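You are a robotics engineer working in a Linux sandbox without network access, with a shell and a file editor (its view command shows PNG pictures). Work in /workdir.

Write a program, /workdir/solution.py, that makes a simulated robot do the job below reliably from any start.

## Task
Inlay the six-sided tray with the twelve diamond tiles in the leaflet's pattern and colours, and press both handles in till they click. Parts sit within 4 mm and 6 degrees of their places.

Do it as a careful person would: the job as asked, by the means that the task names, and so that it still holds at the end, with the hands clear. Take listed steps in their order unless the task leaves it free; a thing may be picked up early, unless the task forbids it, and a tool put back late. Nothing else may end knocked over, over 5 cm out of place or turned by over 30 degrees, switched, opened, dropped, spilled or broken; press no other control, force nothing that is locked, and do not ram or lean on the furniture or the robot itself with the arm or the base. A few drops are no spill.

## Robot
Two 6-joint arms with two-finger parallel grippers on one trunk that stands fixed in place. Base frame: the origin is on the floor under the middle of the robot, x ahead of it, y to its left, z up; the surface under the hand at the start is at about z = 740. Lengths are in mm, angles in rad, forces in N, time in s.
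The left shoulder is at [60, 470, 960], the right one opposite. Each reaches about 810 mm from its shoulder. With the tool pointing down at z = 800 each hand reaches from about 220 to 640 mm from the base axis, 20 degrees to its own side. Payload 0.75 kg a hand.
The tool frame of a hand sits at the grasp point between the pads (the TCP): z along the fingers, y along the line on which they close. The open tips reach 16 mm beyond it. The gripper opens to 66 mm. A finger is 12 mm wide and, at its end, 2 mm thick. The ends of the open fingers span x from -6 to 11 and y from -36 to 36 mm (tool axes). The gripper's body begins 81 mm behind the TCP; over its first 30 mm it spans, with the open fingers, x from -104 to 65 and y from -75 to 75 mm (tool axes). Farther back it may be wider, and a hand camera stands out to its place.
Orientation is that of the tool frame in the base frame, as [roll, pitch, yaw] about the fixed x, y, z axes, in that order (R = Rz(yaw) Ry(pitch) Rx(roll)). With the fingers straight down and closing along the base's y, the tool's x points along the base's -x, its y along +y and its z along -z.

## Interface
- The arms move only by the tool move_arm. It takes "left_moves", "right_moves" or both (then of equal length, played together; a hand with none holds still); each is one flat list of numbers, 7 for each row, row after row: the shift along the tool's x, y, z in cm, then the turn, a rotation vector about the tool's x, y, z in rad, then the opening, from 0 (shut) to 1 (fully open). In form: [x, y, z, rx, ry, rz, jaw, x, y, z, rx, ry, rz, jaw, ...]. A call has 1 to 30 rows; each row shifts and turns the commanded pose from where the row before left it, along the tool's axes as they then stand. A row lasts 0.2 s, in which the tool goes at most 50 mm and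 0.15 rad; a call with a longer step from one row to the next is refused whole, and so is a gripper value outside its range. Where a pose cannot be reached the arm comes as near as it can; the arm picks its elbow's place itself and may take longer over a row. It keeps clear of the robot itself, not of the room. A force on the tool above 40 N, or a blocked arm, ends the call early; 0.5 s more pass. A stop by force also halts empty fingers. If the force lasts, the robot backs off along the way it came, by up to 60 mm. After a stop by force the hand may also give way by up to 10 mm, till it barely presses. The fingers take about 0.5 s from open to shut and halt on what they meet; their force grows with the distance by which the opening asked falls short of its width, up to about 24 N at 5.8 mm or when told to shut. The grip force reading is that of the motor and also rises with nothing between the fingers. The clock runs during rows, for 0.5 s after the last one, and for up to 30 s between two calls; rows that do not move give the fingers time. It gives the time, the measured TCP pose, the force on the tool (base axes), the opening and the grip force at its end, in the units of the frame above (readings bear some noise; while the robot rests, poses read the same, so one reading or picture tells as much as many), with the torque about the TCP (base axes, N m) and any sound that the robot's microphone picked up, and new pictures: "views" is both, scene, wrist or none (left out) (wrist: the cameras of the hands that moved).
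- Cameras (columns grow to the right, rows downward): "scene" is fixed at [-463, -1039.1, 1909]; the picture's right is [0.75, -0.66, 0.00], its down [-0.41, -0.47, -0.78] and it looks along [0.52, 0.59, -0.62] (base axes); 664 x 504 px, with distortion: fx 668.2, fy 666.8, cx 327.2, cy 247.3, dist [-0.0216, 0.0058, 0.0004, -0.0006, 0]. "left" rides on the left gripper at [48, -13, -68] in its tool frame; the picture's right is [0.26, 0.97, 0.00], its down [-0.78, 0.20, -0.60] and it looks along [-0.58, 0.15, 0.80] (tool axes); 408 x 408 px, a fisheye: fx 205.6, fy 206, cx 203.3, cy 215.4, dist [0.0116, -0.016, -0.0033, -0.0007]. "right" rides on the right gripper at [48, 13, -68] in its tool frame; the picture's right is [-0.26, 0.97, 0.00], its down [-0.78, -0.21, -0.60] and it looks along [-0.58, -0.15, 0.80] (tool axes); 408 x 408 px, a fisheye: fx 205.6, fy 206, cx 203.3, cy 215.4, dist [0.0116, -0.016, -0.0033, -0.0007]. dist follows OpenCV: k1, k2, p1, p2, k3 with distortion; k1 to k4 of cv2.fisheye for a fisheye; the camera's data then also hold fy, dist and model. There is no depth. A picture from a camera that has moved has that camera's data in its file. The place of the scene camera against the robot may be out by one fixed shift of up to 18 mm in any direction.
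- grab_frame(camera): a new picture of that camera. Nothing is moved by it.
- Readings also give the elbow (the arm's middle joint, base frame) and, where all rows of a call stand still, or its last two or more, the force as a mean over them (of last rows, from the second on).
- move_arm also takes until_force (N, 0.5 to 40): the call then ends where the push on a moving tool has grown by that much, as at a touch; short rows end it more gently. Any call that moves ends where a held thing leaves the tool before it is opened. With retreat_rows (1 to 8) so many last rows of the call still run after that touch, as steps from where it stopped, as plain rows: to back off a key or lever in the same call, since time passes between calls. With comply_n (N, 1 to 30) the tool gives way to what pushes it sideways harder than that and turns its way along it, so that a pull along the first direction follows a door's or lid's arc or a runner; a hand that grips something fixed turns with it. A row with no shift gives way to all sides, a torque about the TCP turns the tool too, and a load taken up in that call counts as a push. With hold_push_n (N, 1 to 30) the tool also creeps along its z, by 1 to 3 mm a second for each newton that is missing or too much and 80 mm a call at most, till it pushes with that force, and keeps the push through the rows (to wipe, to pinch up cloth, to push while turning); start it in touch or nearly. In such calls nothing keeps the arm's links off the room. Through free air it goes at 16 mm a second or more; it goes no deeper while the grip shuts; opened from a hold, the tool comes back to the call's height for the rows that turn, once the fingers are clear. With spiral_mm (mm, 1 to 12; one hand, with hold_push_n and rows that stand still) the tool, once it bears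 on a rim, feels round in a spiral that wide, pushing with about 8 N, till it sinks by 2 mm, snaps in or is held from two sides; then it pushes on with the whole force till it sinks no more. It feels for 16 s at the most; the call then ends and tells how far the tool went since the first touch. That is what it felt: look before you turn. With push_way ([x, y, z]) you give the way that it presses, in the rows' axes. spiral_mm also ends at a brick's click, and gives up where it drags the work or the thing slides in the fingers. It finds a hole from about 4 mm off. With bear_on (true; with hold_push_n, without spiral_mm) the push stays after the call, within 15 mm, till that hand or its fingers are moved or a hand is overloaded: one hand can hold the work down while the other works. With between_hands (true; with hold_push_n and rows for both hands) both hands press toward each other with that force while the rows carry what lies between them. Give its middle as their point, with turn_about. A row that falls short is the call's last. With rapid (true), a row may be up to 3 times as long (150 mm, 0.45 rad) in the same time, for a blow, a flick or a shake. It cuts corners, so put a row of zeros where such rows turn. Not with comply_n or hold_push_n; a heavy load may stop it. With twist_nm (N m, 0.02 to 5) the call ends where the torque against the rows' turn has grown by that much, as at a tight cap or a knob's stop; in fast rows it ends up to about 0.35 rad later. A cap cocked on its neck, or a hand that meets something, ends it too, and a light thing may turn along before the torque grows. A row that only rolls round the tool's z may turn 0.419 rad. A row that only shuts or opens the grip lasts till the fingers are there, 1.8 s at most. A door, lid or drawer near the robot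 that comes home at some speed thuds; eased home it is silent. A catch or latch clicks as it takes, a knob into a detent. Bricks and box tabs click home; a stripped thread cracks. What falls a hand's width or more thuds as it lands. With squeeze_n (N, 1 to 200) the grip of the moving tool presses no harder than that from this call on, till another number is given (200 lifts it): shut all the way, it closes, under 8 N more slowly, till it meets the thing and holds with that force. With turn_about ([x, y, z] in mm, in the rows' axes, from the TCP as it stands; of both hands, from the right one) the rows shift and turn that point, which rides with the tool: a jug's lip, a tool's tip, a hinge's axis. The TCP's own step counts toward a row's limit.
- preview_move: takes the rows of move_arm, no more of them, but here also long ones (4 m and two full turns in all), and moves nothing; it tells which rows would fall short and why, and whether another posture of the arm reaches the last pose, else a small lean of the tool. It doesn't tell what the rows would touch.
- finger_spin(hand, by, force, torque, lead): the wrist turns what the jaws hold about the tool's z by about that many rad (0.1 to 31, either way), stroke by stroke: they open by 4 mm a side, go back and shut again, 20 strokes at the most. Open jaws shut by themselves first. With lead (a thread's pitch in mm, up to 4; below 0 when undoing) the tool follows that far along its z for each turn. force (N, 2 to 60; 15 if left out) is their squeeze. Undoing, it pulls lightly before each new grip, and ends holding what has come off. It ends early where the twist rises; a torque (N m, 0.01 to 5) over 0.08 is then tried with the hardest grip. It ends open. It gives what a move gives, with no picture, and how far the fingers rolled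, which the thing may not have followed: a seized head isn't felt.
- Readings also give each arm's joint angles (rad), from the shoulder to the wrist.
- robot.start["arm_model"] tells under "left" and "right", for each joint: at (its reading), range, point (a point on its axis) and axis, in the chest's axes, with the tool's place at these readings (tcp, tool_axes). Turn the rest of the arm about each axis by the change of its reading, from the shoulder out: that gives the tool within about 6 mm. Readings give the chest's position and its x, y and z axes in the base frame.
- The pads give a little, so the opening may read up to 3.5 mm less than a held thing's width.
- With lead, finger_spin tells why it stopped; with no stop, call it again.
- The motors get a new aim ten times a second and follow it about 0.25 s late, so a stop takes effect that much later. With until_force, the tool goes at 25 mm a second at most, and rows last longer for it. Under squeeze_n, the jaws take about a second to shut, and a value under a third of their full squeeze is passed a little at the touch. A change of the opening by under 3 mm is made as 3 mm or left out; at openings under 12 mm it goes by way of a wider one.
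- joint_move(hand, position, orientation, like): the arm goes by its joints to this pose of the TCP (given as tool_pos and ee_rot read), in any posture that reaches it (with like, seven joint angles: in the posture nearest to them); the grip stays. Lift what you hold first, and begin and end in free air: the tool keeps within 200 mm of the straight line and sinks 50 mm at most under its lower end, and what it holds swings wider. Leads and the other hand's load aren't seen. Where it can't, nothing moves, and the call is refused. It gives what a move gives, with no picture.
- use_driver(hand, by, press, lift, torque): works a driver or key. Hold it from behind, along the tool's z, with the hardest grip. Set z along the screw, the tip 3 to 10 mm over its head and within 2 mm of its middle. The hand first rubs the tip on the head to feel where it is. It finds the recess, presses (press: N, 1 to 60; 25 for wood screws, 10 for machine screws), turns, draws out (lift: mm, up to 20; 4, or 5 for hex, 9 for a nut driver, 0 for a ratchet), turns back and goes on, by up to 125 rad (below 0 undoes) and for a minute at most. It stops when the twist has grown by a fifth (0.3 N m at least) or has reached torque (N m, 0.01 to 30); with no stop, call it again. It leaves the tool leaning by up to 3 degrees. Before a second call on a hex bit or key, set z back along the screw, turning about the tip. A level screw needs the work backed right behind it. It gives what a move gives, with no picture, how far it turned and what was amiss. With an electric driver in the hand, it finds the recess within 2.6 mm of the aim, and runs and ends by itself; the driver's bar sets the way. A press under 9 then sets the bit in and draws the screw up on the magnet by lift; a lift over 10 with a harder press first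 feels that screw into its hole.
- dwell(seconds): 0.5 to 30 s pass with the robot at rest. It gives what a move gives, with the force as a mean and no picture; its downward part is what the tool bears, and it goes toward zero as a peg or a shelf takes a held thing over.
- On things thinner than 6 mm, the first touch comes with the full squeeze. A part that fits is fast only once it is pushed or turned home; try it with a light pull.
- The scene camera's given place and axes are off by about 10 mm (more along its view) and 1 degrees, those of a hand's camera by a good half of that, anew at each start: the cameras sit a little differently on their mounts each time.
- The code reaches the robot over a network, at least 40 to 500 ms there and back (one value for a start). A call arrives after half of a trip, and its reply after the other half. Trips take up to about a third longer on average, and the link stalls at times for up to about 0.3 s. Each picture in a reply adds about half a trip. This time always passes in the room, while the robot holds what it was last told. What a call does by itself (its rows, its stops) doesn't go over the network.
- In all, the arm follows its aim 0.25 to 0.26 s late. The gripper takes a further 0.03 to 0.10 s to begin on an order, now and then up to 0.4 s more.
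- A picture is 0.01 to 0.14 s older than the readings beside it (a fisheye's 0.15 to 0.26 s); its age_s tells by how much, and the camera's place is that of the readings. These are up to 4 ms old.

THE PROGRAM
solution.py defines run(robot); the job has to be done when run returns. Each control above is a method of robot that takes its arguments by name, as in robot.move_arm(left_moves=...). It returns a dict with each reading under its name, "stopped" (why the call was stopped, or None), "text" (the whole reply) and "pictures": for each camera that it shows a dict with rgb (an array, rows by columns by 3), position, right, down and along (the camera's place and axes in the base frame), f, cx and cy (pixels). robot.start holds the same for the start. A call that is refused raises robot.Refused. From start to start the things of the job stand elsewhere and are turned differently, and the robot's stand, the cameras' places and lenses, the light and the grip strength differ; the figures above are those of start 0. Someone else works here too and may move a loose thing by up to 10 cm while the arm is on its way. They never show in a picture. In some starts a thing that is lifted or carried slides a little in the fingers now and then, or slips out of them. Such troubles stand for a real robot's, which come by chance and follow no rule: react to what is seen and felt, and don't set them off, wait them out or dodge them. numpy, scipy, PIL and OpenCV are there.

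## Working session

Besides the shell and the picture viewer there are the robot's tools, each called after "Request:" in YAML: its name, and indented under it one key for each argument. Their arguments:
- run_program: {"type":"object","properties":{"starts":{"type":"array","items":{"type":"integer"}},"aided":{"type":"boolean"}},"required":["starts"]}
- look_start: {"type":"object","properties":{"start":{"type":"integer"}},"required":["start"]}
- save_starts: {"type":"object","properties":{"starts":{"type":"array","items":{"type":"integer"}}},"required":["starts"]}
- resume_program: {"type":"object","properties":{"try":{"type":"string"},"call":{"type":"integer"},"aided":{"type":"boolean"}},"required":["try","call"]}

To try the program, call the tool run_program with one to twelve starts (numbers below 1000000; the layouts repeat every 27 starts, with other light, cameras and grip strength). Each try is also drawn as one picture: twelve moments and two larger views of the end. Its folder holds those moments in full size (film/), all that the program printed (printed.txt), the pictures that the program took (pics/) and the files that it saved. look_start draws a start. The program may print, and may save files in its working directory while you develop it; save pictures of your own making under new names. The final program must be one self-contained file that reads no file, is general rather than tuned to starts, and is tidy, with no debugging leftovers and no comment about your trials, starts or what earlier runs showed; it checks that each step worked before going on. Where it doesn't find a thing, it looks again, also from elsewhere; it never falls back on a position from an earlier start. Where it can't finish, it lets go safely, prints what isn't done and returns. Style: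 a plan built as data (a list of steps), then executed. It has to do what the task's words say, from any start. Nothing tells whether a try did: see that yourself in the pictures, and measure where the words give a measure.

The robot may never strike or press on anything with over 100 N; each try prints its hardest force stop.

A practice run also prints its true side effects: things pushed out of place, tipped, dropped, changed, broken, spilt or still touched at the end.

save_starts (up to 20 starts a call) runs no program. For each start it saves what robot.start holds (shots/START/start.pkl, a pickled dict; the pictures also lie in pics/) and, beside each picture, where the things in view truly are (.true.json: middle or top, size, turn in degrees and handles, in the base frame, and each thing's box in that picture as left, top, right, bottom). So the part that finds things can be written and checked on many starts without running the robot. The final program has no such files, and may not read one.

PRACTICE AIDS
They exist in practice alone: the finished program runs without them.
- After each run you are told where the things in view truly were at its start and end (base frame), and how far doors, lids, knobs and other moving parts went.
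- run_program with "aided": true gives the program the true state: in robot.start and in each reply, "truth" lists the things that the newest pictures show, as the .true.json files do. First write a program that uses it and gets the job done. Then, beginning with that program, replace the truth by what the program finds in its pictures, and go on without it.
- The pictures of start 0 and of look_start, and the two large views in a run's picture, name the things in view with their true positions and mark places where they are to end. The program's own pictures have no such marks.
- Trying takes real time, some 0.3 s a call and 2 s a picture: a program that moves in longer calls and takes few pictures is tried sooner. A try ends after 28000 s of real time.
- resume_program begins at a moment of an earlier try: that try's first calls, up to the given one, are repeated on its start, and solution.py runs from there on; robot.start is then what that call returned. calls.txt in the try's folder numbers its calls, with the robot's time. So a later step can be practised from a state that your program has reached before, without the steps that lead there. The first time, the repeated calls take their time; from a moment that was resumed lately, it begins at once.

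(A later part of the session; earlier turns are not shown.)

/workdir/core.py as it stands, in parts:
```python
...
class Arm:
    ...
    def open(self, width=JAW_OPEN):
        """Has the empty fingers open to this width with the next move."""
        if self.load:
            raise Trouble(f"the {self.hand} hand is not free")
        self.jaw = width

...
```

```bash
cd /workdir; cat src/a_geom.py src/c_shapes.py
```

```text
"""Inlay the six-sided tray with twelve diamond tiles and press both handles in."""
import itertools
import math
from collections import namedtuple

import cv2
import numpy as np
from scipy.spatial.transform import Rotation

# ---------------------------------------------------------------- poses

HANDS = ("left", "right")
SIDE = {"left": 1.0, "right": -1.0}
UP = np.array([0.0, 0.0, 1.0])
DEG = math.pi / 180


def unit(v):
    v = np.asarray(v, float)
    return v / (np.linalg.norm(v, axis=-1, keepdims=True) + 1e-12)


def rot(v):
    return cv2.Rodrigues(np.array(v, float))[0]


def rotvec(R):
    return Rotation.from_matrix(R).as_rotvec()


def rot_x(a):
    c, s = math.cos(a), math.sin(a)
    return np.array([[1, 0, 0], [0, c, -s], [0, s, c]])


def rot_y(a):
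    c, s = math.cos(a), math.sin(a)
    return np.array([[c, 0, s], [0, 1, 0], [-s, 0, c]])


def rot_z(a):
    c, s = math.cos(a), math.sin(a)
    return np.array([[c, -s, 0], [s, c, 0], [0, 0, 1]])


def pose(p=(0, 0, 0), R=None):
    T = np.eye(4)
    T[:3, 3] = p
    if R is not None:
        T[:3, :3] = R
    return T


def flat_pose(x, y, z, yaw):
    return pose((x, y, z), rot_z(yaw))


def inv(T):
    return pose(-T[:3, :3].T @ T[:3, 3], T[:3, :3].T)


def apply(T, points):
    return np.asarray(points, float) @ T[:3, :3].T + T[:3, 3]


def shifted(T, d):
    return pose(T[:3, 3] + d, T[:3, :3])


def raised(T, height):
    return shifted(T, height * UP)


def nudged(T, d):
    """T shifted by d[:3] and turned about its own origin by d[3:], both in base axes."""
    return pose(T[:3, 3] + d[:3], rot(d[3:]) @ T[:3, :3])


def offset(T, T0):
    """The nudge that takes T0 to T."""
    return np.r_[T[:3, 3] - T0[:3, 3], rotvec(T[:3, :3] @ T0[:3, :3].T)]


def apart(T, T0):
    """The distance (mm) and the angle (degrees) between two poses."""
    d = offset(T, T0)
    return np.linalg.norm(d[:3]), np.linalg.norm(d[3:]) / DEG


def twins(T):
    """A tile or a handle is the same after half a turn: both poses that this one stands for."""
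    return np.array([T, T @ np.diag([-1.0, -1, 1, 1])])


def twin_near(T, T0):
    return max(twins(T), key=lambda twin: twin[:3, 0] @ T0[:3, 0])


def carried(poses, points):
    """The same points carried by each of many poses."""
    return points @ poses[:, :3, :3].transpose(0, 2, 1) + poses[:, None, :3, 3]


def yaw_of(T):
    return math.atan2(T[1, 0], T[0, 0])


def wrap(a, period=2 * math.pi):
    return (a + period / 2) % period - period / 2


def tool_axes(heading, lean):
    """Fingers down, leant so that they point along the heading, closing across it."""
    return rot_z(heading) @ rot_y(math.pi - lean)


# ---------------------------------------------------------------- the things' shapes

TABLE_TOP, BOARD_TOP, BOARD_HALF = 740.0, 755.0, (175.0, 430.0)
TRAY_ON_BOARD = 20.0                        # the tray's middle lies this far beyond the board's
RIM_OUT, RIM_IN, RIM_TOP, FLOOR = 112.5, 97.7, 20.0, 8.0
LUG_HALF, LUG_OUT, LUG_TOP = 54.0, 136.8, 20.2
HOLE_X, HOLE_Y, HOLE_RADIUS = 36.0, 124.75, 3.25
TILE_LONG, TILE_SHORT, TILE_THICK = 47.8, 27.6, 12.0      # half diagonals
TILE_WIDTH = 2 * TILE_LONG * TILE_SHORT / math.hypot(TILE_LONG, TILE_SHORT)
TILE_CORNERS = np.array([[TILE_LONG, 0], [0, TILE_SHORT], [-TILE_LONG, 0], [0, -TILE_SHORT]])


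def hexagon(apothem):
    a = np.arange(6) * 60 * DEG
    return np.c_[np.cos(a), np.sin(a)] * apothem / math.cos(30 * DEG)


def rectangle(x0, x1, y0, y1):
    (x0, x1), (y0, y1) = sorted((x0, x1)), sorted((y0, y1))
    return np.array([[x0, y0], [x1, y0], [x1, y1], [x0, y1]], float)


def at_height(outline, z):
    return np.c_[outline, np.full(len(outline), z)]


def side_normals(outline):
    """Outward normals of a counter-clockwise outline."""
    d = unit(np.roll(outline, -1, 0) - outline)
    return np.c_[d[:, 1], -d[:, 0]]


def prism(outline, z0, z1):
    """A convex solid as planes (n, c): inside is where n.x + c < 0."""
    n = side_normals(outline)
    return np.vstack([np.c_[n, np.zeros(len(n)), -(n * outline).sum(1)], [0, 0, 1, -z1], [0, 0, -1, z0]])


def placed(solid, T):
    return solid @ inv(T)


def blocked(eye, points, solids):
    """Which points a solid hides from the eye."""
    hidden = np.zeros(len(points), bool)
    ray = points - eye
    end = 1 - 0.7 / np.linalg.norm(ray, axis=1)
    for solid in solids:
        start, rate = solid[:, :3] @ eye + solid[:, 3], ray @ solid[:, :3].T
        t = -start / np.where(np.abs(rate) < 1e-9, 1e-9, rate)
        enter = np.where(rate < 0, t, 0).max(1)
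        hidden |= enter < np.minimum(np.where(rate >= 0, t, 1).min(1), end)
    return hidden


# A row of an edge table: point, direction, way out of its face, outward normal of the wall
# it belongs to, whether that wall has to show (1), be hidden (-1) or either (0), the sign of
# the step in brightness on the way out (0: any), and the number of the edge.
POINT, ALONG, OUT, WALL, FACING, STEP, EDGE = slice(0, 3), slice(3, 6), slice(6, 9), slice(9, 12), 12, 13, 14


def edge(a, b, out, wall=(0, 0, 0), facing=0, step=0, spacing=3.0, trim=2.5):
    a, b = np.asarray(a, float), np.asarray(b, float)
    length = np.linalg.norm(b - a)
    t = np.linspace(trim, length - trim, max(2, int(length / spacing)))
    rest = np.r_[unit(b - a), out, wall, facing, step, 0]
    return np.c_[a + t[:, None] * unit(b - a), np.tile(rest, (len(t), 1))]


def edge_table(edges):
    for number, rows in enumerate(edges):
        rows[:, EDGE] = number
    return np.vstack(edges)


def outline_sides(outline, z):
    corners = at_height(outline, z)
    return zip(corners, np.roll(corners, -1, 0), at_height(side_normals(outline), 0))


def moved_edges(edges, T):
    out = edges.copy()
    out[:, POINT] = apply(T, edges[:, POINT])
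    for part in (ALONG, OUT, WALL):
        out[:, part] = edges[:, part] @ T[:3, :3].T
    return out


def tray_edges():
    edges = []
    outer = [side for side in outline_sides(hexagon(RIM_OUT), RIM_TOP) if abs(side[2][1]) < 0.9]
    for s in (1, -1):
        lug = rectangle(-LUG_HALF, LUG_HALF, s * RIM_OUT, s * LUG_OUT)
        outer += [side for side in outline_sides(lug, LUG_TOP) if side[2][1] * s > -0.5]
        for x in (-HOLE_X, HOLE_X):
            a = np.arange(8) * 45 * DEG
            ring = np.c_[np.cos(a), np.sin(a), 0 * a]
            edges.append(np.c_[[x, s * HOLE_Y, LUG_TOP] + HOLE_RADIUS * ring, np.cross(UP, ring), ring,
                               np.tile([0, 0, 0, 0, 1, 0], (8, 1))])
    for a, b, n in outer:
        edges += [edge(a, b, n, n, -1, 1), edge(a, b, n, n, 1, -1)]
    return edge_table(edges + [edge(a, b, -n, -n, 1, -1) for a, b, n in outline_sides(hexagon(RIM_IN), RIM_TOP)])


def tray_solids():
    outer, inner = hexagon(RIM_OUT), hexagon(RIM_IN)
    walls = [np.array([inner[k - 1], outer[k - 1], outer[k], inner[k]]) for k in range(6)]
    lugs = [rectangle(-LUG_HALF, LUG_HALF, s * RIM_OUT, s * LUG_OUT) for s in (1, -1)]
    return [prism(wall, 0, RIM_TOP) for wall in walls + lugs]


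TRAY_EDGES, TRAY_SOLIDS = tray_edges(), tray_solids()
TILE_EDGES = edge_table([edge(a, b, n, n, trim=4) for a, b, n in outline_sides(TILE_CORNERS, 0)])
HELD_TILE_EDGES = edge_table([edge(a, b, n, n, trim=4) for a, b, n in outline_sides(TILE_CORNERS, 0)] +
                             [edge(a, b, -UP, n, 1, trim=4) for a, b, n in outline_sides(TILE_CORNERS, -TILE_THICK)])
TILE_SOLID = prism(TILE_CORNERS, -TILE_THICK, 0)          # a tile's frame lies in its top face
TILE_HALO = prism(TILE_CORNERS * 1.25, -TILE_THICK, 2)    # within this the rim's inner edge cannot be told

# A handle's frame lies in the middle of its bar, x along the bar, the pegs pointing to -z.
BAR_HALF, BAR_RADIUS, POST_RADIUS, COLLAR_RADIUS, PEG_RADIUS = 51.7, 5.65, 4.0, 6.9, 2.9
COLLAR_TOP, COLLAR_DEPTH, PEG_DEPTH = 24.3, 30.0, 39.1


def turned_part(origin, axis, profile):
    """Rings of points on a convex turned part; the profile lists distances along the axis, and radii."""
    a = np.arange(24) * 15 * DEG
    ring = np.outer(np.cos(a), [0, 1, 0]) + np.outer(np.sin(a), np.cross(axis, [0, 1, 0]))
    return np.vstack([np.add(origin, np.multiply(axis, distance)) + radius * ring for distance, radius in profile])


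def handle_parts():
    """The bar, then the posts, the collars and the pegs."""
    half = [(BAR_HALF, BAR_RADIUS - 1.5), (BAR_HALF - 1.5, BAR_RADIUS)]
    legs = [[(0, POST_RADIUS), (COLLAR_TOP, POST_RADIUS)],
            [(COLLAR_TOP, POST_RADIUS), (COLLAR_DEPTH - 2, COLLAR_RADIUS), (COLLAR_DEPTH, COLLAR_RADIUS)],
            [(COLLAR_DEPTH, PEG_RADIUS), (PEG_DEPTH - 1, PEG_RADIUS), (PEG_DEPTH, PEG_RADIUS - 0.8)]]
    return [turned_part((0, 0, 0), (1, 0, 0), half + [(-x, radius) for x, radius in half])] + [
        turned_part((x, 0, 0), -UP, profile) for profile in legs for x in (-HOLE_X, HOLE_X)]


HANDLE_PARTS, FIRST_PEG = handle_parts(), 5
PEG_TIPS = np.array([[-HOLE_X, 0, -PEG_DEPTH], [HOLE_X, 0, -PEG_DEPTH]])


def handle_edges(eye):
    """The outline of a handle as seen from this place in its frame."""
    ahead = unit(-15 * UP - eye)
    across = np.linalg.svd(ahead[None])[2][1:].T

    def flattened(points):
        return (points - eye) @ across * (np.linalg.norm(eye) / np.maximum((points - eye) @ ahead, 5))[:, None]
    edges, outlines = [], []
    for number, part in enumerate(HANDLE_PARTS):
        corners = part[cv2.convexHull(flattened(part).astype(np.float32), returnPoints=False)[:, 0]]
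        sides = np.roll(corners, -1, 0) - corners
        ends = np.cumsum(np.linalg.norm(sides, axis=1))
        at = np.arange(0.5, ends[-1], 1.5 if number else 2.5)
        k = np.searchsorted(ends, at)
        points = corners[k] + sides[k] - unit(sides[k]) * (ends[k] - at)[:, None]
        out = unit(np.cross(sides[k], points - eye))
        out *= np.sign(((points - part.mean(0)) * out).sum(1))[:, None]
        edges.append(np.c_[points, unit(sides[k]), out, np.zeros((len(k), 6))])
        outlines.append(prism(flattened(corners), -9, 9))
    edges = edge_table(edges)
    beyond = np.c_[flattened(edges[:, POINT] + edges[:, OUT]), np.tile([0, 1], (len(edges), 1))]
    return edges[np.all([((beyond @ outline.T).max(1) > 0.5) | (edges[:, EDGE] == number)
                         for number, outline in enumerate(outlines)], 0)]


# The hand, in tool axes. The frame's x is put through the middle of the fingertips.
TIP, TIP_HALF, JAW_OPEN = 16.0, 5.2, 66.0
FINGER_END = np.array([[5.2, 0, 16], [-5.2, 0, 16], [-5.2, 1.5, 16], [11.5, 23, -24], [-19.5, 23, -24],
                       [11.5, 3.5, -24], [-19.5, 4, -24]])
FINGER_ROOT = np.array([[11.5, 23, -22], [-19.5, 23, -24], [11.5, 3.5, -24], [-19.5, 4, -24], [17, 32, -27],
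                        [-20, 36, -30], [19, 36, -45], [20, 12, -45], [-38, 9, -75], [-38, 45, -75],
                        [22, 9, -75], [22, 42, -70]])


def finger_edges(width):
    """The outline of both fingertips as the hand's camera sees it."""
    edges = []
    for s in (1, -1):
        near, far = np.array([TIP_HALF, s * (width / 2 + 0.1), TIP]), np.array([-TIP_HALF, s * width / 2, TIP - 0.3])
        edges += [edge(near, far, UP, step=1, spacing=0.8, trim=2),
                  edge(far, far + [-14.24, 4 * s, -40], [0, -s, 0], step=1, spacing=2),
                  edge(near, near + [3.3, 12.47 * s, -22], [1, s / 2, 0], step=1, spacing=1.5)]
    return edge_table(edges)


def both_fingers(points, width):
    return [(points + [0, width / 2, 0]) * [1, s, 1] for s in (1, -1)]


def hull_points(corners, count):
    """Points along the lines between all the corners of a convex part."""
    a, b = np.triu_indices(len(corners), 1)
    return np.unique(np.linspace(corners[a], corners[b], count).reshape(-1, 3).round(1), axis=0)


def box_points(xs, ys, zs, count=7):
    points = np.array(list(itertools.product(*(np.linspace(*ends, count) for ends in (xs, ys, zs)))))
    return points[((points == points.min(0)) | (points == points.max(0))).sum(1) > 0]


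FINGER_POINTS = hull_points(FINGER_END, 13)
TIP_POINTS = FINGER_POINTS[FINGER_POINTS[:, 2] > TIP - 10]
SHANK_POINTS = np.vstack([FINGER_POINTS[FINGER_POINTS[:, 2] <= TIP - 10][::2], hull_points(FINGER_ROOT, 3)])
BODY_POINTS = np.vstack([box_points((-40, 28), (-76, 76), (-105, -76), 5), box_points((-108, -30), (-40, 40), (-160, -81), 4),
                         box_points((25, 62), (-35, 35), (-105, -55), 3), box_points((-50, 50), (-50, 50), (-240, -111), 4)])


def hand_parts(width):
    """The hand's points part by part, each with the room it needs beside and below it."""
    return [(np.vstack(both_fingers(TIP_POINTS, width)), 2, -0.6),
            (np.vstack(both_fingers(SHANK_POINTS, width)), 3, 2.0), (BODY_POINTS, 8, 3.0)]


# A slot of the pattern is named by its bearing from the tray's middle: the outer ones lie
# in the tray's corners, the inner ones make a star between them.
OUTER_RADIUS, INNER_RADIUS, TILE_LEVEL = 84.5, 48.8, FLOOR + TILE_THICK
SLOTS = (60, -60, 180, 0, 120, -120, 30, -30, 90, -90, 150, -150)          # in the leaflet's order
COLOURS, LIES = ("blue", "green", "cream"), (30, 90, 150)


def is_outer(slot):
    return slot % 60 == 0


def lie_of(slot):
    """The direction of the slot's long diagonal; the tiles that lie one way share a colour."""
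    return (slot + 90 * is_outer(slot)) % 180


def slot_pose(slot, outward=0.0):
    radius = (OUTER_RADIUS if is_outer(slot) else INNER_RADIUS) + outward
    return flat_pose(radius * math.cos(slot * DEG), radius * math.sin(slot * DEG), TILE_LEVEL, lie_of(slot) * DEG)


def on_floor(T):
    """Whether a tile with this pose in the tray lies flat on its floor."""
    return abs(T[2, 3] - TILE_LEVEL) < 3.5 and T[2, 2] > math.cos(5.5 * DEG)


def neighbours_of(slot):
    """The slots that share a side with this one; those of an inner slot begin with the two outer ones."""
    return [other for turn in (30, 60)[:1 if is_outer(slot) else 2] for other in SLOTS if abs((other - slot + 180) % 360 - 180) == turn]


def lug_pose(side):
    """The place of a handle that is pressed home."""
    return pose((0, side * HOLE_Y, LUG_TOP + COLLAR_DEPTH))


# The leaflet's frame lies on the table under its middle, x away from the reader.
LEAFLET_HALF, LEAFLET_FOOT, LEAFLET_RIDGE, LEAFLET_TOP = 210.0, 96.5, 38.3, 265.0
DRAWINGS = [(69.7, -126.2, 0.37, 0.38), (77.7, 25.1, 0.39, 0.47)]      # middle and scales, up the sheet and across


def leaflet_faces(T):
    return [apply(T, [(foot, -LEAFLET_HALF, 0), (foot, LEAFLET_HALF, 0), (LEAFLET_RIDGE, LEAFLET_HALF, LEAFLET_TOP),
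                      (LEAFLET_RIDGE, -LEAFLET_HALF, LEAFLET_TOP)]) for foot in (-LEAFLET_FOOT, LEAFLET_FOOT)]


def drawn(points):
    """Where the leaflet's two drawings of the finished tray show these points of it."""
    slope = unit([LEAFLET_FOOT + LEAFLET_RIDGE, 0, LEAFLET_TOP])
    return np.vstack([np.outer(up + up_scale * points[:, 0], slope) + np.outer(across + scale * points[:, 1], [0, 1, 0])
                      for up, across, up_scale, scale in DRAWINGS]) - [LEAFLET_FOOT, 0, 0]


def fixture_faces(board, tray):
    """The upper faces of the board with its cleats and handle blocks, and of the tray."""
    on_board = [at_height(rectangle(-BOARD_HALF[0], BOARD_HALF[0], -BOARD_HALF[1], BOARD_HALF[1]), 0)]
    on_tray, outer, inner = [at_height(hexagon(RIM_OUT), FLOOR)], hexagon(RIM_OUT), hexagon(RIM_IN)
    for k in range(6):
        foot = LUG_OUT if k % 3 == 1 else RIM_OUT
        on_tray += [at_height(np.array([inner[k - 1], outer[k - 1], outer[k], inner[k]]), RIM_TOP),
                    at_height(rectangle(foot, foot + 13, -36, 36), 12) @ rot_z((30 + 60 * k) * DEG).T]
    for s in (1, -1):
        on_tray.append(at_height(rectangle(-LUG_HALF, LUG_HALF, s * RIM_OUT, s * LUG_OUT), LUG_TOP))
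        on_board.append(at_height(rectangle(121, 149, s * 280, s * 380), 12))
    return [apply(board, face) for face in on_board] + [apply(tray, face) for face in on_tray]


class Relief:
    """The height of whatever stands on the table, millimetre by millimetre."""
    CORNER, SIZE = np.array([100, -850]), np.array([1100, 1700])

    def __init__(self, faces):
        self.layers = {0: np.full(self.SIZE, TABLE_TOP, np.float32)}
        for face in faces:
            outline = face[:, :2] - self.CORNER
            low, high = (np.clip(ends, 0, self.SIZE - 1).astype(int) for ends in (outline.min(0), outline.max(0) + 2))
            if (high > low).all():
                mask = np.zeros(high - low, np.uint8)
                cv2.fillConvexPoly(mask, np.round((outline - low)[:, ::-1]).astype(np.int32), 1)
                a, b, c = np.linalg.lstsq(np.c_[outline - low, np.ones(len(face))], face[:, 2], rcond=None)[0]
                rows, cols = np.indices(mask.shape)
                patch = self.layers[0][low[0]:high[0], low[1]:high[1]]
                np.maximum(patch, mask * np.minimum(a * rows + b * cols + c, face[:, 2].max()), out=patch)

    def height(self, points, room=0):
        """The greatest height within this distance of each point."""
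        if room not in self.layers:
            self.layers[room] = cv2.dilate(self.layers[0], np.ones((2 * room + 1, 2 * room + 1), np.uint8))
        cells = np.clip(np.round(points[..., :2] - self.CORNER).astype(int), 0, self.SIZE - 1)
        return self.layers[room][cells[..., 0], cells[..., 1]]

    def clearance(self, poses, parts):
        """For each pose, how far the parts that it carries could sink before one lacks its room."""
        gaps = []
        for points, beside, below in parts:
            points = carried(poses, points)
            gaps.append((points[..., 2] - self.height(points, beside)).min(1) - below)
        return np.min(gaps, 0)

    def rested(self, poses, points, radii=0.0):
        """The poses let down, or lifted, till the points that they carry just touch."""
        points, poses = carried(poses, points), poses.copy()
        poses[:, 2, 3] -= (points[..., 2] - radii - self.height(points)).min(1)
        return poses
```

```bash
cd /workdir; cat src/d_vision.py src/f_find.py
```

```text
# ---------------------------------------------------------------- pictures and edge fitting


class View:
    """A picture from a hand's fisheye camera, with the best known pose of that camera."""

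    def __init__(self, picture):
        self.rgb = np.asarray(picture["rgb"], np.float32)
        self.focal = np.array([picture["f"], picture.get("fy", picture["f"])])
        self.centre = np.array([picture["cx"], picture["cy"]])
        self.dist = np.asarray(picture["dist"], float)
        rows, cols = np.indices(self.rgb.shape[:2])
        self.lit = (np.hypot(cols - self.centre[0], rows - self.centre[1]) < 214).astype(np.float32)
        self.T, self.usable, self.maps = np.eye(4), self.lit.copy(), {}

    def project(self, points, T=None):
        T = self.T if T is None else T
        c, k = (np.asarray(points, float) - T[:3, 3]) @ T[:3, :3], self.dist
        r = np.hypot(c[..., 0], c[..., 1]) + 1e-9
        t = np.arctan2(r, c[..., 2])
        s = np.minimum(t, 1.3) ** 2
        xy = c[..., :2] * (t * (1 + s * (k[0] + s * (k[1] + s * (k[2] + s * k[3])))) / r)[..., None]
        return xy * self.focal + self.centre

    def sample(self, uv, image=None):
        uv = np.asarray(uv, np.float32)
        grid = uv.reshape(len(uv), -1, 2)
        values = cv2.remap(self.rgb if image is None else image, grid, None, cv2.INTER_LINEAR)
        return values.reshape(uv.shape[:-1] + values.shape[2:])

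    def cover(self, points, T=None, grow=1):
        """Leaves out the part of the picture that the hull of these points takes up."""
        a, b = np.triu_indices(len(points), 1)
        mask = np.zeros(self.usable.shape, np.uint8)
        uv = self.project(np.vstack([points, (points[a] + points[b]) / 2]), T)
        cv2.fillConvexPoly(mask, cv2.convexHull(np.round(uv).astype(np.int32)), 1)
        self.usable[cv2.dilate(mask, np.ones((3, 3), np.uint8), iterations=grow) > 0] = 0

    def sees(self, uv):
        return self.sample(uv, self.usable) > 0.99

    def tints(self):
        """Red and blue against green, and green itself, as logarithms."""
        light = np.log(cv2.GaussianBlur(self.rgb, (0, 0), 0.6) + 6)
        return light[..., 0] - light[..., 1], light[..., 2] - light[..., 1], light[..., 1]

    def evidence(self, stuff):
        """For each pixel: 1 where it looks like this stuff, -1 where not, 0 where it is hidden."""
        if stuff not in self.maps:
            self.maps[stuff] = likeness(self, stuff).astype(np.float32) * 2 - 1
        return self.maps[stuff] * self.usable

    def evidence_at(self, stuff, points):
        return self.sample(self.project(points), self.evidence(stuff))


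def ramp(x, low, high):
    return np.clip((x - low) / (high - low), 0, 1)


def board_tint(views):
    """The tint of the board's wood in one camera's pictures: the measure for all other colours."""
    tints = np.vstack([np.stack(view.tints(), -1)[(view.usable > 0) & (view.rgb.max(2) < 245)] for view in views])
    tint = np.array([0.2, -0.38])
    for reach in (0.2, 0.12, 0.07, 0.05):
        tint = np.median(tints[(np.linalg.norm(tints[:, :2] - tint, axis=1) < reach) & (tints[:, 2] > 4.2), :2], 0)
    return tint


def likeness(view, stuff):
    red, blue, light = view.tints()
    red, blue, burnt = red - view.arm.tint[0], blue - view.arm.tint[1], ramp(view.rgb.max(2), 240, 250)
    if stuff == "blue":
        return ramp(blue - red, 0.7, 0.88)
    if stuff == "green":
        return ramp(-red - blue, 0.13, 0.24) * ramp(-red, 0.12, 0.22) * (1 - ramp(view.rgb[..., 0], 225, 245))
    if stuff == "cream":
        plain = ramp(blue - red, 0.17, 0.27) * ramp(blue - red, 0.5, 0.42) * ramp(np.abs(red + blue - 0.04), 0.15, 0.09)
        return plain + burnt * (ramp(blue, 0.09, 0.16) * ramp(blue, 0.44, 0.36) - plain)
    if stuff == "walnut":
        return ramp(red + 0.65 * blue, 0.05, 0.11) * ramp(red, -0.16, -0.08)
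    brass = (ramp(-blue, 0.1, 0.3) * ramp(red, -0.26, -0.16)).astype(np.float32)
    disc = cv2.getStructuringElement(cv2.MORPH_ELLIPSE, (15, 15))
    gleam = ramp(cv2.morphologyEx(light, cv2.MORPH_TOPHAT, disc), 0.08, 0.22)
    return np.maximum(brass, gleam * cv2.dilate(cv2.blur(brass, (3, 3)), disc[2:-2, 2:-2]) * ramp(red, -0.3, -0.24))


def agreement(views, stuff, points):
    """The mean evidence at sets of points (one set a row), summed over the views."""
    return sum(view.evidence_at(stuff, points).mean(1) for view in views)


def scattered(poses, sizes, rng):
    """Poses nudged at random; sizes are in mm and degrees, along the base's axes."""
    d, poses = rng.normal(size=(len(poses), 6)) * sizes, poses.copy()
    poses[:, :3, 3] += d[:, :3]
    poses[:, :3, :3] = Rotation.from_rotvec(d[:, 3:] * DEG).as_matrix() @ poses[:, :3, :3]
    return poses


def search(rate, starts, sizes, count=300, rounds=10, settle=None):
    """The best pose, and its rating, that a shrinking random search finds from these starts."""
    rng, poses, sizes = np.random.default_rng(0), np.array(starts), np.array(sizes, float)
    for k in range(rounds):
        poses = np.vstack([poses, scattered(poses[np.arange(count) % len(poses)], sizes * 0.75 ** k, rng)])
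        poses = settle(poses) if settle else poses
        rating = rate(poses)
        order = np.argsort(-rating)[:max(3, count // (8 + 4 * k))]
        poses = poses[order]
    return poses[0], float(rating[order[0]])


def seeds(views, stuff, centre, half, blur, least, spacing, most=8):
    """Places, on the level of the centre, around which the views show much of this stuff."""
    x, y = np.meshgrid(*(np.arange(-h, h + 1, 3.0) for h in half), indexing="ij")
    points = np.stack([x, y, 0 * x], -1) + centre
    total, weight = 0, 1e-3
    for view in views:
        uv = view.project(points)
        near = (200 / np.linalg.norm(points - view.T[:3, 3], axis=2)) ** 3
        total = total + near * view.sample(uv, view.evidence(stuff) + view.usable) / 2
        weight = weight + near * view.sample(uv, view.usable)
    amount, found = cv2.GaussianBlur(total / weight, (0, 0), blur / 3), []
    while len(found) < most and amount.max() > least:
        found.append(points[np.unravel_index(amount.argmax(), amount.shape)])
        amount[np.linalg.norm(points - found[-1], axis=2) < spacing] = 0
    return found


TONES = np.array([[0.58, 0.58, 0.58], [0.8, 0.8, -1.6], [0, 0, 0]])         # a step goes to lighter or to yellower


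def shown_edges(view, edges, solids=()):
    """The rows of an edge table (base frame) that the view should show."""
    eye = view.T[:3, 3]
    to_eye = unit(eye - edges[:, POINT])
    facing = (to_eye * edges[:, WALL]).sum(1)
    keep = np.where(edges[:, FACING] > 0, facing > 0.3, (facing < -0.02) | (edges[:, FACING] == 0))
    keep &= view.sees(view.project(edges[:, POINT]))
    edges = edges[keep]
    return edges[~blocked(eye, edges[:, POINT] + 0.3 * UP, solids)] if len(edges) else edges


def find_steps(view, edges, reach, judge=None):
    """Looks across each edge sample, up to reach pixels, for the step that it should make.

    judge(view, edges, inner, outer) rates a step by the pixels just inside and outside it.
    Gives the places found, the edges' normals in the picture, and a weight for each.
    """
    p = edges[:, POINT]
    uv = view.project(p)
    along = unit(view.project(p + 0.1 * edges[:, ALONG]) - uv)
    normal = np.c_[along[:, 1], -along[:, 0]]
    normal *= np.sign(((view.project(p + 0.1 * edges[:, OUT]) - uv) * normal).sum(1))[:, None]
    s = np.arange(-round(2 * reach) - 6, round(2 * reach) + 7) / 2
    line = uv[:, None] + s[None, :, None] * normal[:, None]
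    profile = sum(view.sample(line + k * along[:, None]) for k in (-1, 0, 1)) / 3
    slope = (profile[:, 4:] + 2 * profile[:, 3:-1] - 2 * profile[:, 1:-3] - profile[:, :-4])[:, 3:-3] / 4
    s, clear = s[5:-5], view.sees(line)
    clear = clear[:, 1:-9] & clear[:, 9:-1]
    step = edges[:, STEP, None, None]
    strength = np.linalg.norm(np.where(step != 0, np.maximum(step * slope @ TONES.T, 0), slope), axis=2)
    score = np.sqrt(strength / (profile[:, 5:-5].mean(2) + 40)) * np.exp(-0.7 * (s / reach) ** 2) * clear
    if judge:
        score = score * judge(view, edges, line[:, 1:-9], line[:, 9:-1])
    peak = (strength[:, 1:-1] >= strength[:, :-2]) & (strength[:, 1:-1] > strength[:, 2:])
    score = score[:, 1:-1] * peak
    rows, best = np.arange(len(p)), score.argmax(1)
    a, b, c = (strength[rows, best + k] for k in range(3))
    where = s[best + 1] + 0.25 * np.clip((a - c) / np.minimum(a - 2 * b + c, -1e-6), -1, 1)
    weight = np.clip((score[rows, best] - 0.08) / 0.2, 0, 1) * (b > 3)
    return uv + where[:, None] * normal, normal, weight


def sensitivity(view, points, normal, pivot):
    """Pixels along each normal for a nudge of the points about the pivot."""
    uv = view.project(points)
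    g = np.stack([((view.project(points + 0.05 * e) - uv) * normal).sum(1) / 0.05 for e in np.eye(3)], 1)
    return uv, np.c_[g, np.cross(points - pivot, g)]


def spread(shift, turn, T=np.eye(4)):
    """Information matrix of a pose known to shift (mm) and turn (degrees) along the axes of T."""
    axes = np.kron(np.eye(2), T[:3, :3])
    return axes @ np.diag(1 / np.r_[np.ones(3) * shift, np.ones(3) * turn * DEG] ** 2) @ axes.T


class Fit:
    """A fitted pose: T, its information, and how many edge samples were sought and met."""

    def __init__(self, T, info, sought, met):
        self.T, self.info, self.sought, self.met = T, info, sought, met
        self.share, self.merit = met / max(sought, 1), met - 0.6 * sought


def fit_edges(views, edges, T, info, reaches, solids=(), judge=None, start=None):
    """Moves a body from its expected pose T (information info) till its edges lie on those seen.

    edges is the body's edge table, or gives it for the eye's place in the body's frame.
    """
    expected, T = T, T if start is None else start
    for reach in reaches:
        found = []
        for view in views:
            rows = edges(apply(inv(T), view.T[:3, 3])) if callable(edges) else edges
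            rows = shown_edges(view, moved_edges(rows, T), solids(T) if callable(solids) else solids)
            if len(rows):
                uv, normal, weight = find_steps(view, rows, reach, judge)
                found.append((view, apply(inv(T), rows[:, POINT]), uv, normal, weight))
        for scale in np.maximum(np.array([0.6, 0.35, 0.2, 0.15]) * reach, 0.45):
            total, pull = info.copy(), info @ offset(expected, T)
            sought, met = 0, 0
            for view, local, uv, normal, weight in found:
                now, J = sensitivity(view, apply(T, local), normal, T[:3, 3])
                miss = ((uv - now) * normal).sum(1)
                w = weight / (1 + (miss / scale) ** 2) ** 2 / (1.0 + 0.25 * scale ** 2)
                total += J.T @ (J * w[:, None])
                pull += J.T @ (w * miss)
                good = (weight > 0.2) & (np.abs(miss) < 0.9)
                sought, met = sought + len(w), met + int(good.sum())
            T = nudged(T, np.linalg.solve(total, pull))
    return Fit(T, total, sought, met)


# ---------------------------------------------------------------- finding things


def fit_mount(arm, views):
    """Finds where the camera sits on the hand from the dark outline of the open fingers."""
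    nominal, edges = CAMERA_MOUNT[arm.hand], finger_edges(views[0].width)
    for view in views:
        view.T, view.usable = nominal, view.lit
    light = cv2.GaussianBlur(np.log(np.mean([view.rgb.mean(2) for view in views], 0) + 10), (0, 0), 1.5)
    shifts = np.array(list(itertools.product(np.arange(-18, 18.1, 1.5), repeat=3)))
    outside, inside = (view.sample(view.project(edges[::3, POINT] + way * edges[::3, OUT] + shifts[:, None]), light)
                       for way in (2.0, -1.0))
    rating = np.minimum(outside - inside, 0.9).sum(1)
    best = [shifts[np.argmax(rating - 99 * (shifts[:, 2] != depth))] for depth in np.unique(shifts[:, 2])[::2]]
    fit = max((fit_edges(views, edges, np.eye(4), spread(8, 0.7), (5, 3, 2, 2), start=pose(shift)) for shift in best),
              key=lambda f: f.met)
    arm.mount = inv(fit.T) @ nominal
    for view in views:
        arm.frame(view)
    return fit


def grid_in(outline, step):
    """Points spread over a convex outline."""
    low, high = outline.min(0), outline.max(0)
    points = np.array(list(itertools.product(*(np.arange(a + (b - a) % step / 2, b, step) for a, b in zip(low, high)))))
    return points[(at_height(points, 0.5) @ prism(outline, 0, 1)[:, :3].T + prism(outline, 0, 1)[:, 3]).max(1) < 0]


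def ring_of(outline, count):
    return np.vstack([np.linspace(a, b, count, endpoint=False) for a, b in zip(outline, np.roll(outline, -1, 0))])


def best_views(views, place, count):
    """The views that show the surroundings of a place best."""
    around = place + at_height(grid_in(hexagon(50), 20), 0)
    merit = [view.sees(view.project(around)).mean() ** 2 / np.linalg.norm(view.T[:3, 3] - place) for view in views]
    return [views[k] for k in np.argsort(merit)[::-1][:count] if merit[k] > 0]


TRAY_RIM = at_height(np.vstack([ring_of(hexagon(106), 8)]
                               + [grid_in(rectangle(-50, 50, s * 117, s * 133), 12) for s in (1, -1)]), RIM_TOP)
TRAY_IN = np.vstack([TRAY_RIM, at_height(ring_of(hexagon(60), 3), RIM_TOP)])
TRAY_OUT = at_height(np.array([p for p in ring_of(hexagon(124), 9) if abs(p[1]) < 120]
                              + [(x, s * 147) for x in range(-50, 51, 12) for s in (1, -1)]), RIM_TOP / 2)


def spot_tray(view, centre, half):
    """The tray's rough pose by its dark wood, and how well it matches (0 to 1)."""
    def rate(poses):
        return (agreement([view], "walnut", carried(poses, TRAY_IN))
                - agreement([view], "walnut", carried(poses, TRAY_OUT))) / 2
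    places = seeds([view], "walnut", centre + RIM_TOP * UP, half, 55, 0.15, 120, 3) + [centre + RIM_TOP * UP]
    return search(rate, [pose(p - RIM_TOP * UP) for p in places], (25, 25, 3, 1, 1, 5), 400, 12)


def fit_tray(rig, view, solids, starts=None):
    """Fits the tray in a view, from as many starts as the doubt about it calls for."""
    tray, doubt = rig.tray, rig.sighting(view)[1]
    wide = math.sqrt(doubt[0, 0] + doubt[1, 1])
    pixels = 3 * wide * view.focal[0] / np.linalg.norm(view.T[:3, 3] - tray[:3, 3])
    reaches = [r for r in (10, 6) if r < 1.6 * pixels] + [4, 2.5, 2]
    starts = starts or [tray] + [shifted(tray, wide * rot_z(k * 60 * DEG)[0]) for k in range(6) if wide > 4]

    def hiding(T):
        return [placed(solid, T) for solid in TRAY_SOLIDS] + [placed(solid, T @ inv(tray)) for solid in solids]
    return max((fit_edges([view], TRAY_EDGES, tray, np.linalg.inv(doubt), reaches, hiding, start=start)
                for start in starts), key=lambda fit: fit.met)


def read_leaflet(views, board):
    """The leaflet's pose, the colour that it gives the tiles of each lie, and how well that matches."""
    spots = at_height(np.vstack([ring_of(TILE_CORNERS * 0.6, 1), [[0, 0]]]), 0)
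    points = [drawn(np.vstack([apply(slot_pose(slot), spots) for slot in SLOTS if lie_of(slot) == lie])) for lie in LIES]
    schemes = list(itertools.permutations(COLOURS))

    def rate_schemes(poses):
        shown = {colour: [agreement(views, colour, carried(poses, p)) for p in points] for colour in ("blue", "green")}
        return np.array([sum(3 * shown[colour][scheme.index(colour)] - sum(shown[colour]) for colour in shown)
                         for scheme in schemes]) / (8 * len(views))
    starts = np.array([flat_pose(board[0, 3] + x, board[1, 3] + y, TABLE_TOP, yaw * DEG)
                       for x in range(240, 420, 9) for y in range(-240, 241, 6) for yaw in range(-21, 22, 7)])
    starts = starts[np.argsort(-rate_schemes(starts).max(0))[:30]]
    T, rating = search(lambda poses: rate_schemes(poses).max(0), starts, (5, 4, 1, 0, 0, 4), 300, 8)
    return T, dict(zip(LIES, schemes[rate_schemes(T[None]).argmax()])), rating


# The hand's pose in the thing's frame, the jaws' widths shut and open, a cost, and whether it serves to fit the thing.
Grip = namedtuple("Grip", "T width opening cost fitting", defaults=[True])
WIDE_REACHES = (9, 6, 4, 2.5, 2)


def grip_pose(R, point, way, depth):
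    """The hand with axes R whose fingertips' foremost corner lies this deep along way, beyond the point."""
    tips = point + way * (depth - TIP_HALF * abs(R[:, 0] @ way))
    return pose(tips - TIP * R[:, 2], R)


class Thing:
    """A loose part. One that lies in the tray keeps its pose in the tray's frame."""

    def __init__(self, rig, stuff, T):
        self.rig, self.stuff, self.home, self.in_tray = rig, stuff, None, False
        self.T, self.moves, self.shoves = T, 0, 0

    @property
    def T(self):
        return self.rig.tray @ self.kept if self.in_tray else self.kept

    @T.setter
    def T(self, T):
        local = inv(self.rig.tray) @ T
        self.in_tray = np.linalg.norm(local[:2, 3]) < LUG_OUT
        self.kept = local if self.in_tray else T

    @property
    def place(self):
        return self.T[:3, 3]

    @property
    def held(self):
        return any(arm.load is self for arm in self.rig.arms)

    def trusts(self, fit):
        return fit.share >= self.LEAST_SHARE and fit.met >= self.LEAST_MET

    def shows(self, view, T):
        """Whether the view has the thing's colour at this pose."""
        return agreement([view], self.stuff, apply(T, self.INSIDE)[None])[0] > -0.3

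    def refit(self, view, solids):
        return self.fit([view], self.T, spread(4, 4), WIDE_REACHES, solids)

    def on_table(self):
        return (apply(self.T, self.POINTS)[:, 2] - self.RADII).min() < (TABLE_TOP + BOARD_TOP) / 2

    def rests(self, relief):
        return lambda poses: relief.rested(poses, self.POINTS, self.RADII)


class Tile(Thing):
    POINTS, RADII = at_height(np.vstack([ring_of(TILE_CORNERS, 14), grid_in(TILE_CORNERS, 8)]), -TILE_THICK), 0.0
    INSIDE = at_height(np.vstack([ring_of(TILE_CORNERS * 0.85, 6), ring_of(TILE_CORNERS * 0.45, 2)]), 0)
    OUTSIDE = at_height(ring_of(TILE_CORNERS * 1.22, 8), 0)
    LYING, SEEDS = raised(np.eye(4), TILE_THICK), (12, 0.3, 55)
    LEAST_MET, LEAST_SHARE, SURE_SHARE, COLOUR_WEIGHT = 34, 0.76, 0.85, 40
    SLIP = (6, 1, 5, 3, 14, 3)              # how it may shift and turn in the fingers, in tool axes
    GRIPS = [Grip(grip_pose(tool_axes(heading * DEG, lean * DEG), along * rot_z(heading * DEG)[:, 0], -UP, 5.5 + abs(lean) / 30),
                  TILE_WIDTH, opening, 0.3 * (lean / 30) ** 2 + 0.1 * (lean < 0) + abs(along) / 20 + (60 - opening) / 20)
             for heading in (30, -30, 150, 210) for lean in range(-20, 36, 5) for along in (0, 8, -8) for opening in (60, 54)]

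    def __str__(self):
        return f"{self.stuff} tile"

    def parts(self):
        return [apply(self.T, np.vstack([at_height(TILE_CORNERS, z) for z in (0, -TILE_THICK)]))]

    def faces(self):
        return np.split(self.parts()[0], 2)

    def solids(self):
        return [placed(TILE_SOLID, self.T)]

    def match(self, views, poses):
        """How well each pose puts the tile's colour on it and none around it; a held one shows its sides too."""
        def shown(outline, depths):
            return np.array([[view.evidence_at(self.stuff, carried(poses, outline - depth * UP)) for depth in depths]
                             for view in views])
        inside = shown(self.INSIDE, (0, TILE_THICK) if self.held else (0,))
        outside = shown(self.OUTSIDE, (0, TILE_THICK) if self.held else (3,))
        return (inside.mean(1) - outside.min(1)).mean((0, 2)) / 2

    def judge(self, view, edges, inner, outer):
        """Takes a step for the tile's edge if what lies inside it is like the face farther in."""
        face = view.project(edges[:, POINT] - 5 * edges[:, OUT])[:, None]
        gap = np.log(view.sample(inner) + 12) - np.log(view.sample(face) + 12)
        light = gap.mean(2)
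        unlike = (light / 0.3) ** 2 + ((gap - light[..., None]) ** 2).sum(2) / 0.14 ** 2
        return np.exp(-0.5 * unlike * view.sees(face)) * (0.75 + 0.25 * view.sample(inner, view.evidence(self.stuff)))

    def fit(self, views, T, info, reaches=(6, 4, 2.5, 2), solids=()):
        return fit_edges(views, HELD_TILE_EDGES if self.held else TILE_EDGES, T, info, reaches, solids, self.judge)

    def refit(self, view, solids):
        """In the tray it is taken to lie flat on the floor, unless another pose suits clearly better."""
        free = super().refit(view, solids)
        if not self.in_tray:
            return free
        starts = [flat_pose(*self.kept[:2, 3], TILE_LEVEL, yaw_of(self.kept))]
        starts += [T for T in map(slot_pose, SLOTS) if apart(T, self.kept)[0] < 8]
        flat = max((self.fit([view], self.rig.tray @ T, spread((4, 4, 0.25), (0.3, 0.3, 4)), WIDE_REACHES, solids)
                    for T in starts), key=lambda fit: fit.merit)
        return flat if self.trusts(flat) and (flat.merit > free.merit - 7 or on_floor(inv(self.rig.tray) @ free.T)) else free

    def guesses(self, views, place, relief):
        """Poses near a place that suit the colours in the views: in a slot, lying flat, then leaning."""
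        def rate(poses):
            return self.match(views, poses)
        for T in (self.rig.tray @ slot_pose(slot) for slot in SLOTS):
            if np.linalg.norm(T[:2, 3] - place[:2]) < 22 and rate(T[None])[0] > 0.3:
                yield T
        flat = [pose(place, rot_z(yaw * DEG)) for yaw in range(0, 180, 15)]
        yield search(rate, flat, (9, 9, 0, 0, 0, 10), 200, 8, self.rests(relief))[0]
        for way in range(0, 360, 60):
            tilt = rot(25 * DEG * rot_z(way * DEG)[0])
            leaning = [pose(place, tilt @ T[:3, :3]) for T in flat]
            yield search(rate, leaning, (8, 8, 0, 6, 6, 10), 200, 8, self.rests(relief))[0]


def handle_grips():
    grips = []
    for turn, lean, back in itertools.product(range(-130, 131, 10), range(-20, 41, 10), (0, math.pi)):
        R = rot_x(turn * DEG) @ tool_axes(back, lean * DEG)
        for depth, x in itertools.product((2.5, 3.5, 5.5, 10.0), (0, 20, -20, 38, -38)):
            shallow = max(0.0, 6 - depth + TIP_HALF * math.sin(abs(lean) * DEG))
            sound = shallow < 4 and (x == 0 and depth > 3 or abs(x) == 20 and depth == 5.5)
            if sound or shallow < 4.6 and depth < 5:
                cost = 0.3 * (lean / 30) ** 2 + 0.1 * shallow + abs(x) / 50 + (0 if sound else 2 + 0.4 * shallow)
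                grips.append(Grip(grip_pose(R, np.array([x, 0, 0]), rot_x(turn * DEG) @ -UP, depth), 12.0, 24, cost,
                                  sound and abs(turn) >= 40 and x == 0))
    for turn, side, x, back in itertools.product(range(30, 181, 10), (1, -1), (HOLE_X, -HOLE_X), (1, -1)):
        R = rot_x(side * turn * DEG) @ tool_axes(back * math.pi / 2, 0)
        across = rot_x(side * math.pi / 2) @ -UP
        if 60 <= turn <= 120:
            T = grip_pose(R, np.array([x, 0, -16.5 - (90 - turn) / 12]), across, 5.0)
            grips.append(Grip(T, 2 * POST_RADIUS, 22, 0.6 + 0.3 * ((turn - 90) / 30) ** 2, False))
        for way, depth in ((R[:, 2], 5.0), (across, 6.2)):
            grips.append(Grip(grip_pose(R, np.array([x, 0, -28.5]), way, depth), 2 * COLLAR_RADIUS, 26, 2.0, False))
    return grips


class Handle(Thing):
    BALLS = np.array([(x, 0, 0, BAR_RADIUS + 0.4) for x in np.linspace(-46, 46, 24)] + [
        (x, 0, -z, radius) for x in (-HOLE_X, HOLE_X) for z, radius in
        [(z, POST_RADIUS) for z in range(6, 25, 4)] + [(28, COLLAR_RADIUS), (33, PEG_RADIUS), (36, PEG_RADIUS)]])
    POINTS, RADII, INSIDE = BALLS[:, :3], BALLS[:, 3], BALLS[:24, :3]
    SPINES = [(np.c_[np.linspace(-49, 49, 13), np.zeros((13, 2))], 0, BAR_RADIUS, 0.22),
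              (np.array([(x, 0, -z) for x in (-HOLE_X, HOLE_X) for z in (11, 17, 23)]), 2, POST_RADIUS, 0.16),
              (np.array([(x, 0, -28.5) for x in (-HOLE_X, HOLE_X)]), 2, COLLAR_RADIUS, 0.07)]
    BEYOND = np.array([(s * (BAR_HALF + d), 0, 0) for s in (1, -1) for d in (3.5, 5)])
    LYING, SEEDS = pose((0, 0, 6.2), rot_x(91.5 * DEG)), (18, 0.05, 90)
    LEAST_MET, LEAST_SHARE, SURE_SHARE, COLOUR_WEIGHT = 50, 0.52, 0.75, 100
    SLIP = (6, 1, 5, 22, 12, 3)
    GRIPS = handle_grips()

    def __str__(self):
        return "handle"

    def parts(self):
        return [apply(self.T, part[::3]) for part in HANDLE_PARTS]

    def faces(self):
        return [at_height(hexagon(r * 0.95), r) + p for p, r in zip(apply(self.T, self.POINTS), self.RADII)]

    def solids(self):
        return [placed(prism(rectangle(-BAR_HALF, BAR_HALF, -BAR_RADIUS, BAR_RADIUS), -BAR_RADIUS, BAR_RADIUS), self.T)] + [
            placed(prism(hexagon(COLLAR_RADIUS) + [x, 0], -COLLAR_DEPTH, 0), self.T) for x in (-HOLE_X, HOLE_X)]

    def match(self, views, poses):
        """How well each pose puts brass on the handle's rods and none beside them."""
        total = -0.1 * agreement(views, "brass", carried(poses, self.BEYOND))
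        for view, (spine, axis, radius, weight) in itertools.product(views, self.SPINES):
            middle = carried(poses, spine)
            across = unit(np.cross(poses[:, None, :3, axis], middle - view.T[:3, 3]))
            for sign, reach in ((1, radius - 1.8), (-1, radius + 2.5)):
                total += sign * weight * agreement([view], "brass", np.hstack([middle + reach * across, middle - reach * across]))
        return total / len(views)

    @staticmethod
    def judge(view, edges, inner, outer):
        brass = view.evidence("brass")
        is_peg = edges[:, EDGE, None] >= FIRST_PEG
        return np.where(is_peg, 0.8, 0.6 + 0.4 * view.sample(inner, brass)) * (0.6 - 0.4 * view.sample(outer, brass))

    def fit(self, views, T, info, reaches=(6, 4, 2.5, 2), solids=()):
        return fit_edges(views, handle_edges, T, info, reaches, solids, self.judge)

    def guesses(self, views, place, relief):
        """The poses near a place that suit the colours in the views best, standing, leaning or lying."""
        def rate(poses):
            return self.match(views, poses)
        found = [search(rate, [pose(place, rot_z(yaw * DEG) @ rot_x(roll * DEG)) for yaw in range(first, first + 180, 12)],
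                        (16, 16, 0, 2, 2, 8), 300, 7, self.rests(relief)) for roll in (0, 60, 90, 125) for first in (-45, 135)]
        found = [search(rate, [T], (3, 3, 4, 6, 6, 3), 200, 9) for T, _ in sorted(found, key=lambda f: -f[1])[:3]]
        return [T for T, rating in sorted(found, key=lambda f: -f[1]) if rating > max(f[1] for f in found) - 0.04]
```

```bash
cd /workdir; cp -r src src_v34; awk 'length>120 {print FILENAME":"FNR": "length}' src/*.py | wc -l; awk 'length>120 {print FILENAME":"FNR":"$0}' src/*.py | grep -v "log('" ; python -m pyflakes core.py 2>&1 | head; python - <<'E'
import re,ast
s=open('core.py').read(); t=ast.parse(s)
names=set()
for n in ast.walk(t):
    if isinstance(n,(ast.FunctionDef,ast.ClassDef)): names.add(n.name)
    if isinstance(n,ast.Name) and isinstance(n.ctx,ast.Store): names.add(n.id)
    if isinstance(n,ast.Attribute) and isinstance(n.ctx,ast.Store): names.add(n.attr)
print([n for n in names if len(re.findall(r'\b'+re.escape(n)+r'\b',s))<2])
E
```

```text
37
src/c_shapes.py:209:BODY_POINTS = np.vstack([box_points((-40, 28), (-76, 76), (-105, -76), 5), box_points((-108, -30), (-40, 40), (-160, -81), 4),
src/c_shapes.py:210:                         box_points((25, 62), (-35, 35), (-105, -55), 3), box_points((-50, 50), (-50, 50), (-240, -111), 4)])
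src/c_shapes.py:247:    return [other for turn in (30, 60)[:1 if is_outer(slot) else 2] for other in SLOTS if abs((other - slot + 180) % 360 - 180) == turn]
src/e_arm.py:50:        return q + np.linalg.solve(J.T @ J + np.eye(6) / 0.0005 ** 2, J.T @ (offset(read, forward(self.hand, q)) * scale))
src/e_arm.py:172:                   & ((poses[..., :3, :3] * T[:3, :3]).sum((-1, -2)) > 1 + 2 * math.cos(12 * DEG)) for T in self.shunned)
src/e_arm.py:188:        view = View(reply["pictures"].get(self.hand) or self.rig.robot.grab_frame(camera=self.hand)["pictures"][self.hand])
src/f_find.py:75:    points = [drawn(np.vstack([apply(slot_pose(slot), spots) for slot in SLOTS if lie_of(slot) == lie])) for lie in LIES]
src/f_find.py:149:    GRIPS = [Grip(grip_pose(tool_axes(heading * DEG, lean * DEG), along * rot_z(heading * DEG)[:, 0], -UP, 5.5 + abs(lean) / 30),
src/f_find.py:150:                  TILE_WIDTH, opening, 0.3 * (lean / 30) ** 2 + 0.1 * (lean < 0) + abs(along) / 20 + (60 - opening) / 20)
src/f_find.py:151:             for heading in (30, -30, 150, 210) for lean in range(-20, 36, 5) for along in (0, 8, -8) for opening in (60, 54)]
src/f_find.py:194:        return flat if self.trusts(flat) and (flat.merit > free.merit - 7 or on_floor(inv(self.rig.tray) @ free.T)) else free
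src/f_find.py:257:        return [placed(prism(rectangle(-BAR_HALF, BAR_HALF, -BAR_RADIUS, BAR_RADIUS), -BAR_RADIUS, BAR_RADIUS), self.T)] + [
src/f_find.py:267:                total += sign * weight * agreement([view], "brass", np.hstack([middle + reach * across, middle - reach * across]))
src/f_find.py:283:        found = [search(rate, [pose(place, rot_z(yaw * DEG) @ rot_x(roll * DEG)) for yaw in range(first, first + 180, 12)],
src/f_find.py:284:                        (16, 16, 0, 2, 2, 8), 300, 7, self.rests(relief)) for roll in (0, 60, 90, 125) for first in (-45, 135)]
src/g_bench.py:183:                                               scattered(np.array([guess] * 16), sizes * np.repeat([0.3, 0.7], 3), rng)]))
src/g_bench.py:211:        outlook = {arm: pose((430, 150 * arm.side, 1000), tool_axes(-30 * arm.side * DEG, 10 * DEG)) for arm in self.arms}
src/g_bench.py:309:                         [(-110, 200, 210), (-110, 400, 210), (40, 420, 210), (190, 400, 210), (120, 220, 210), (0, 50, 200)]):
src/h_plan.py:64:        return spots[(self.relief.height(points, 14) == BOARD_TOP).all(1) & (self.relief.height(points) == BOARD_TOP).all(1)]
src/h_plan.py:90:        holds = [(costs[k], arm, self.thing.GRIPS[k]) for arm, costs in tables for k in np.flatnonzero(np.isfinite(costs))]
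src/h_plan.py:117:    costs = np.array([np.maximum(strain(arm, poses), strain(arm, pose(50 * UP) @ poses)) + 1 + poses[:, 2, 2] for arm in arms])
src/h_plan.py:133:    for bearing, turn, lean, along in itertools.product((60, 120, 240, 300), range(0, 360, 15), range(0, 41, 8), (0, 7, -7)):
src/h_plan.py:148:    costs = np.array([costs + 2 * np.maximum(strain(arm, poses), strain(arm, pose(45 * UP) @ poses)) for arm in bench.arms])
src/h_plan.py:168:            drags += [(costs[k] - distance / 100, arm, poses[k], shifts[-1]) for k in np.flatnonzero((gap > 0) & (costs < 9))]
src/i_job.py:124:            crowd = [other for other in loose if any(0 < np.linalg.norm(other.place - way.thing.place) < 110 for way in ways)]
src/i_job.py:157:            self.look_at(arm, apply(self.rig.tray, [0, 130 * arm.side, RIM_TOP]), 170, heading=0.0, aside=-0.6 * arm.side)
src/i_job.py:172:            self.rig.play({arm: arm.rows_for(goal, 4, push=force) for arm, goal, force in zip(self.arms, goals, forces)})
src/i_job.py:175:            before, gone = gone, np.array([offset(arm.tool(), start)[:3] @ way for arm, start in zip(self.arms, starts)])
src/i_job.py:190:        self.line_up(lambda side: [grip_pose(tool_axes(0, lean * DEG), np.array([-43, side * (RIM_IN + LUG_OUT) / 2, RIM_TOP]), -UP, 8)
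src/i_job.py:206:        self.line_up(lambda side: [pushing_pose(tool_axes(0, 27 * DEG), np.array([-LUG_HALF, side * (HOLE_Y + 1), LUG_TOP]),
src/i_job.py:357:                view = self.look_at(arm, apply(self.rig.tray, [-15, 15 * arm.side, RIM_TOP]), 165, heading=heading * arm.side * DEG)
src/i_job.py:358:                doubtful = [tile for tile in doubtful if not (view.has_tray and self.refind(tile, view) and is_inlaid(tile))]
src/i_job.py:440:        for manner in (dict(heading=-side * 80 * DEG, leans=(38, 30, 20)), dict(heading=-side * 20 * DEG, aside=0.3 * side)):
src/i_job.py:446:        fit = max((handle.fit(views, T, spread(2, 4), solids=self.hiding(handle, place)) for T in starts), key=lambda f: f.merit)
src/i_job.py:456:            tray @ grip_pose(rot_x(-side * tilt * DEG) @ tool_axes(0, lean * DEG), np.array([x, side * HOLE_Y, LUG_TOP + 5]), -UP, 0)
src/i_job.py:472:            self.rig.tray @ lug_pose(side) @ top @ grip_pose(rot_y(-lean * DEG) @ tool_axes(-side * math.pi / 2, 0), np.zeros(3), -UP, 0)
python3.13: No module named pyflakes
['run']
```

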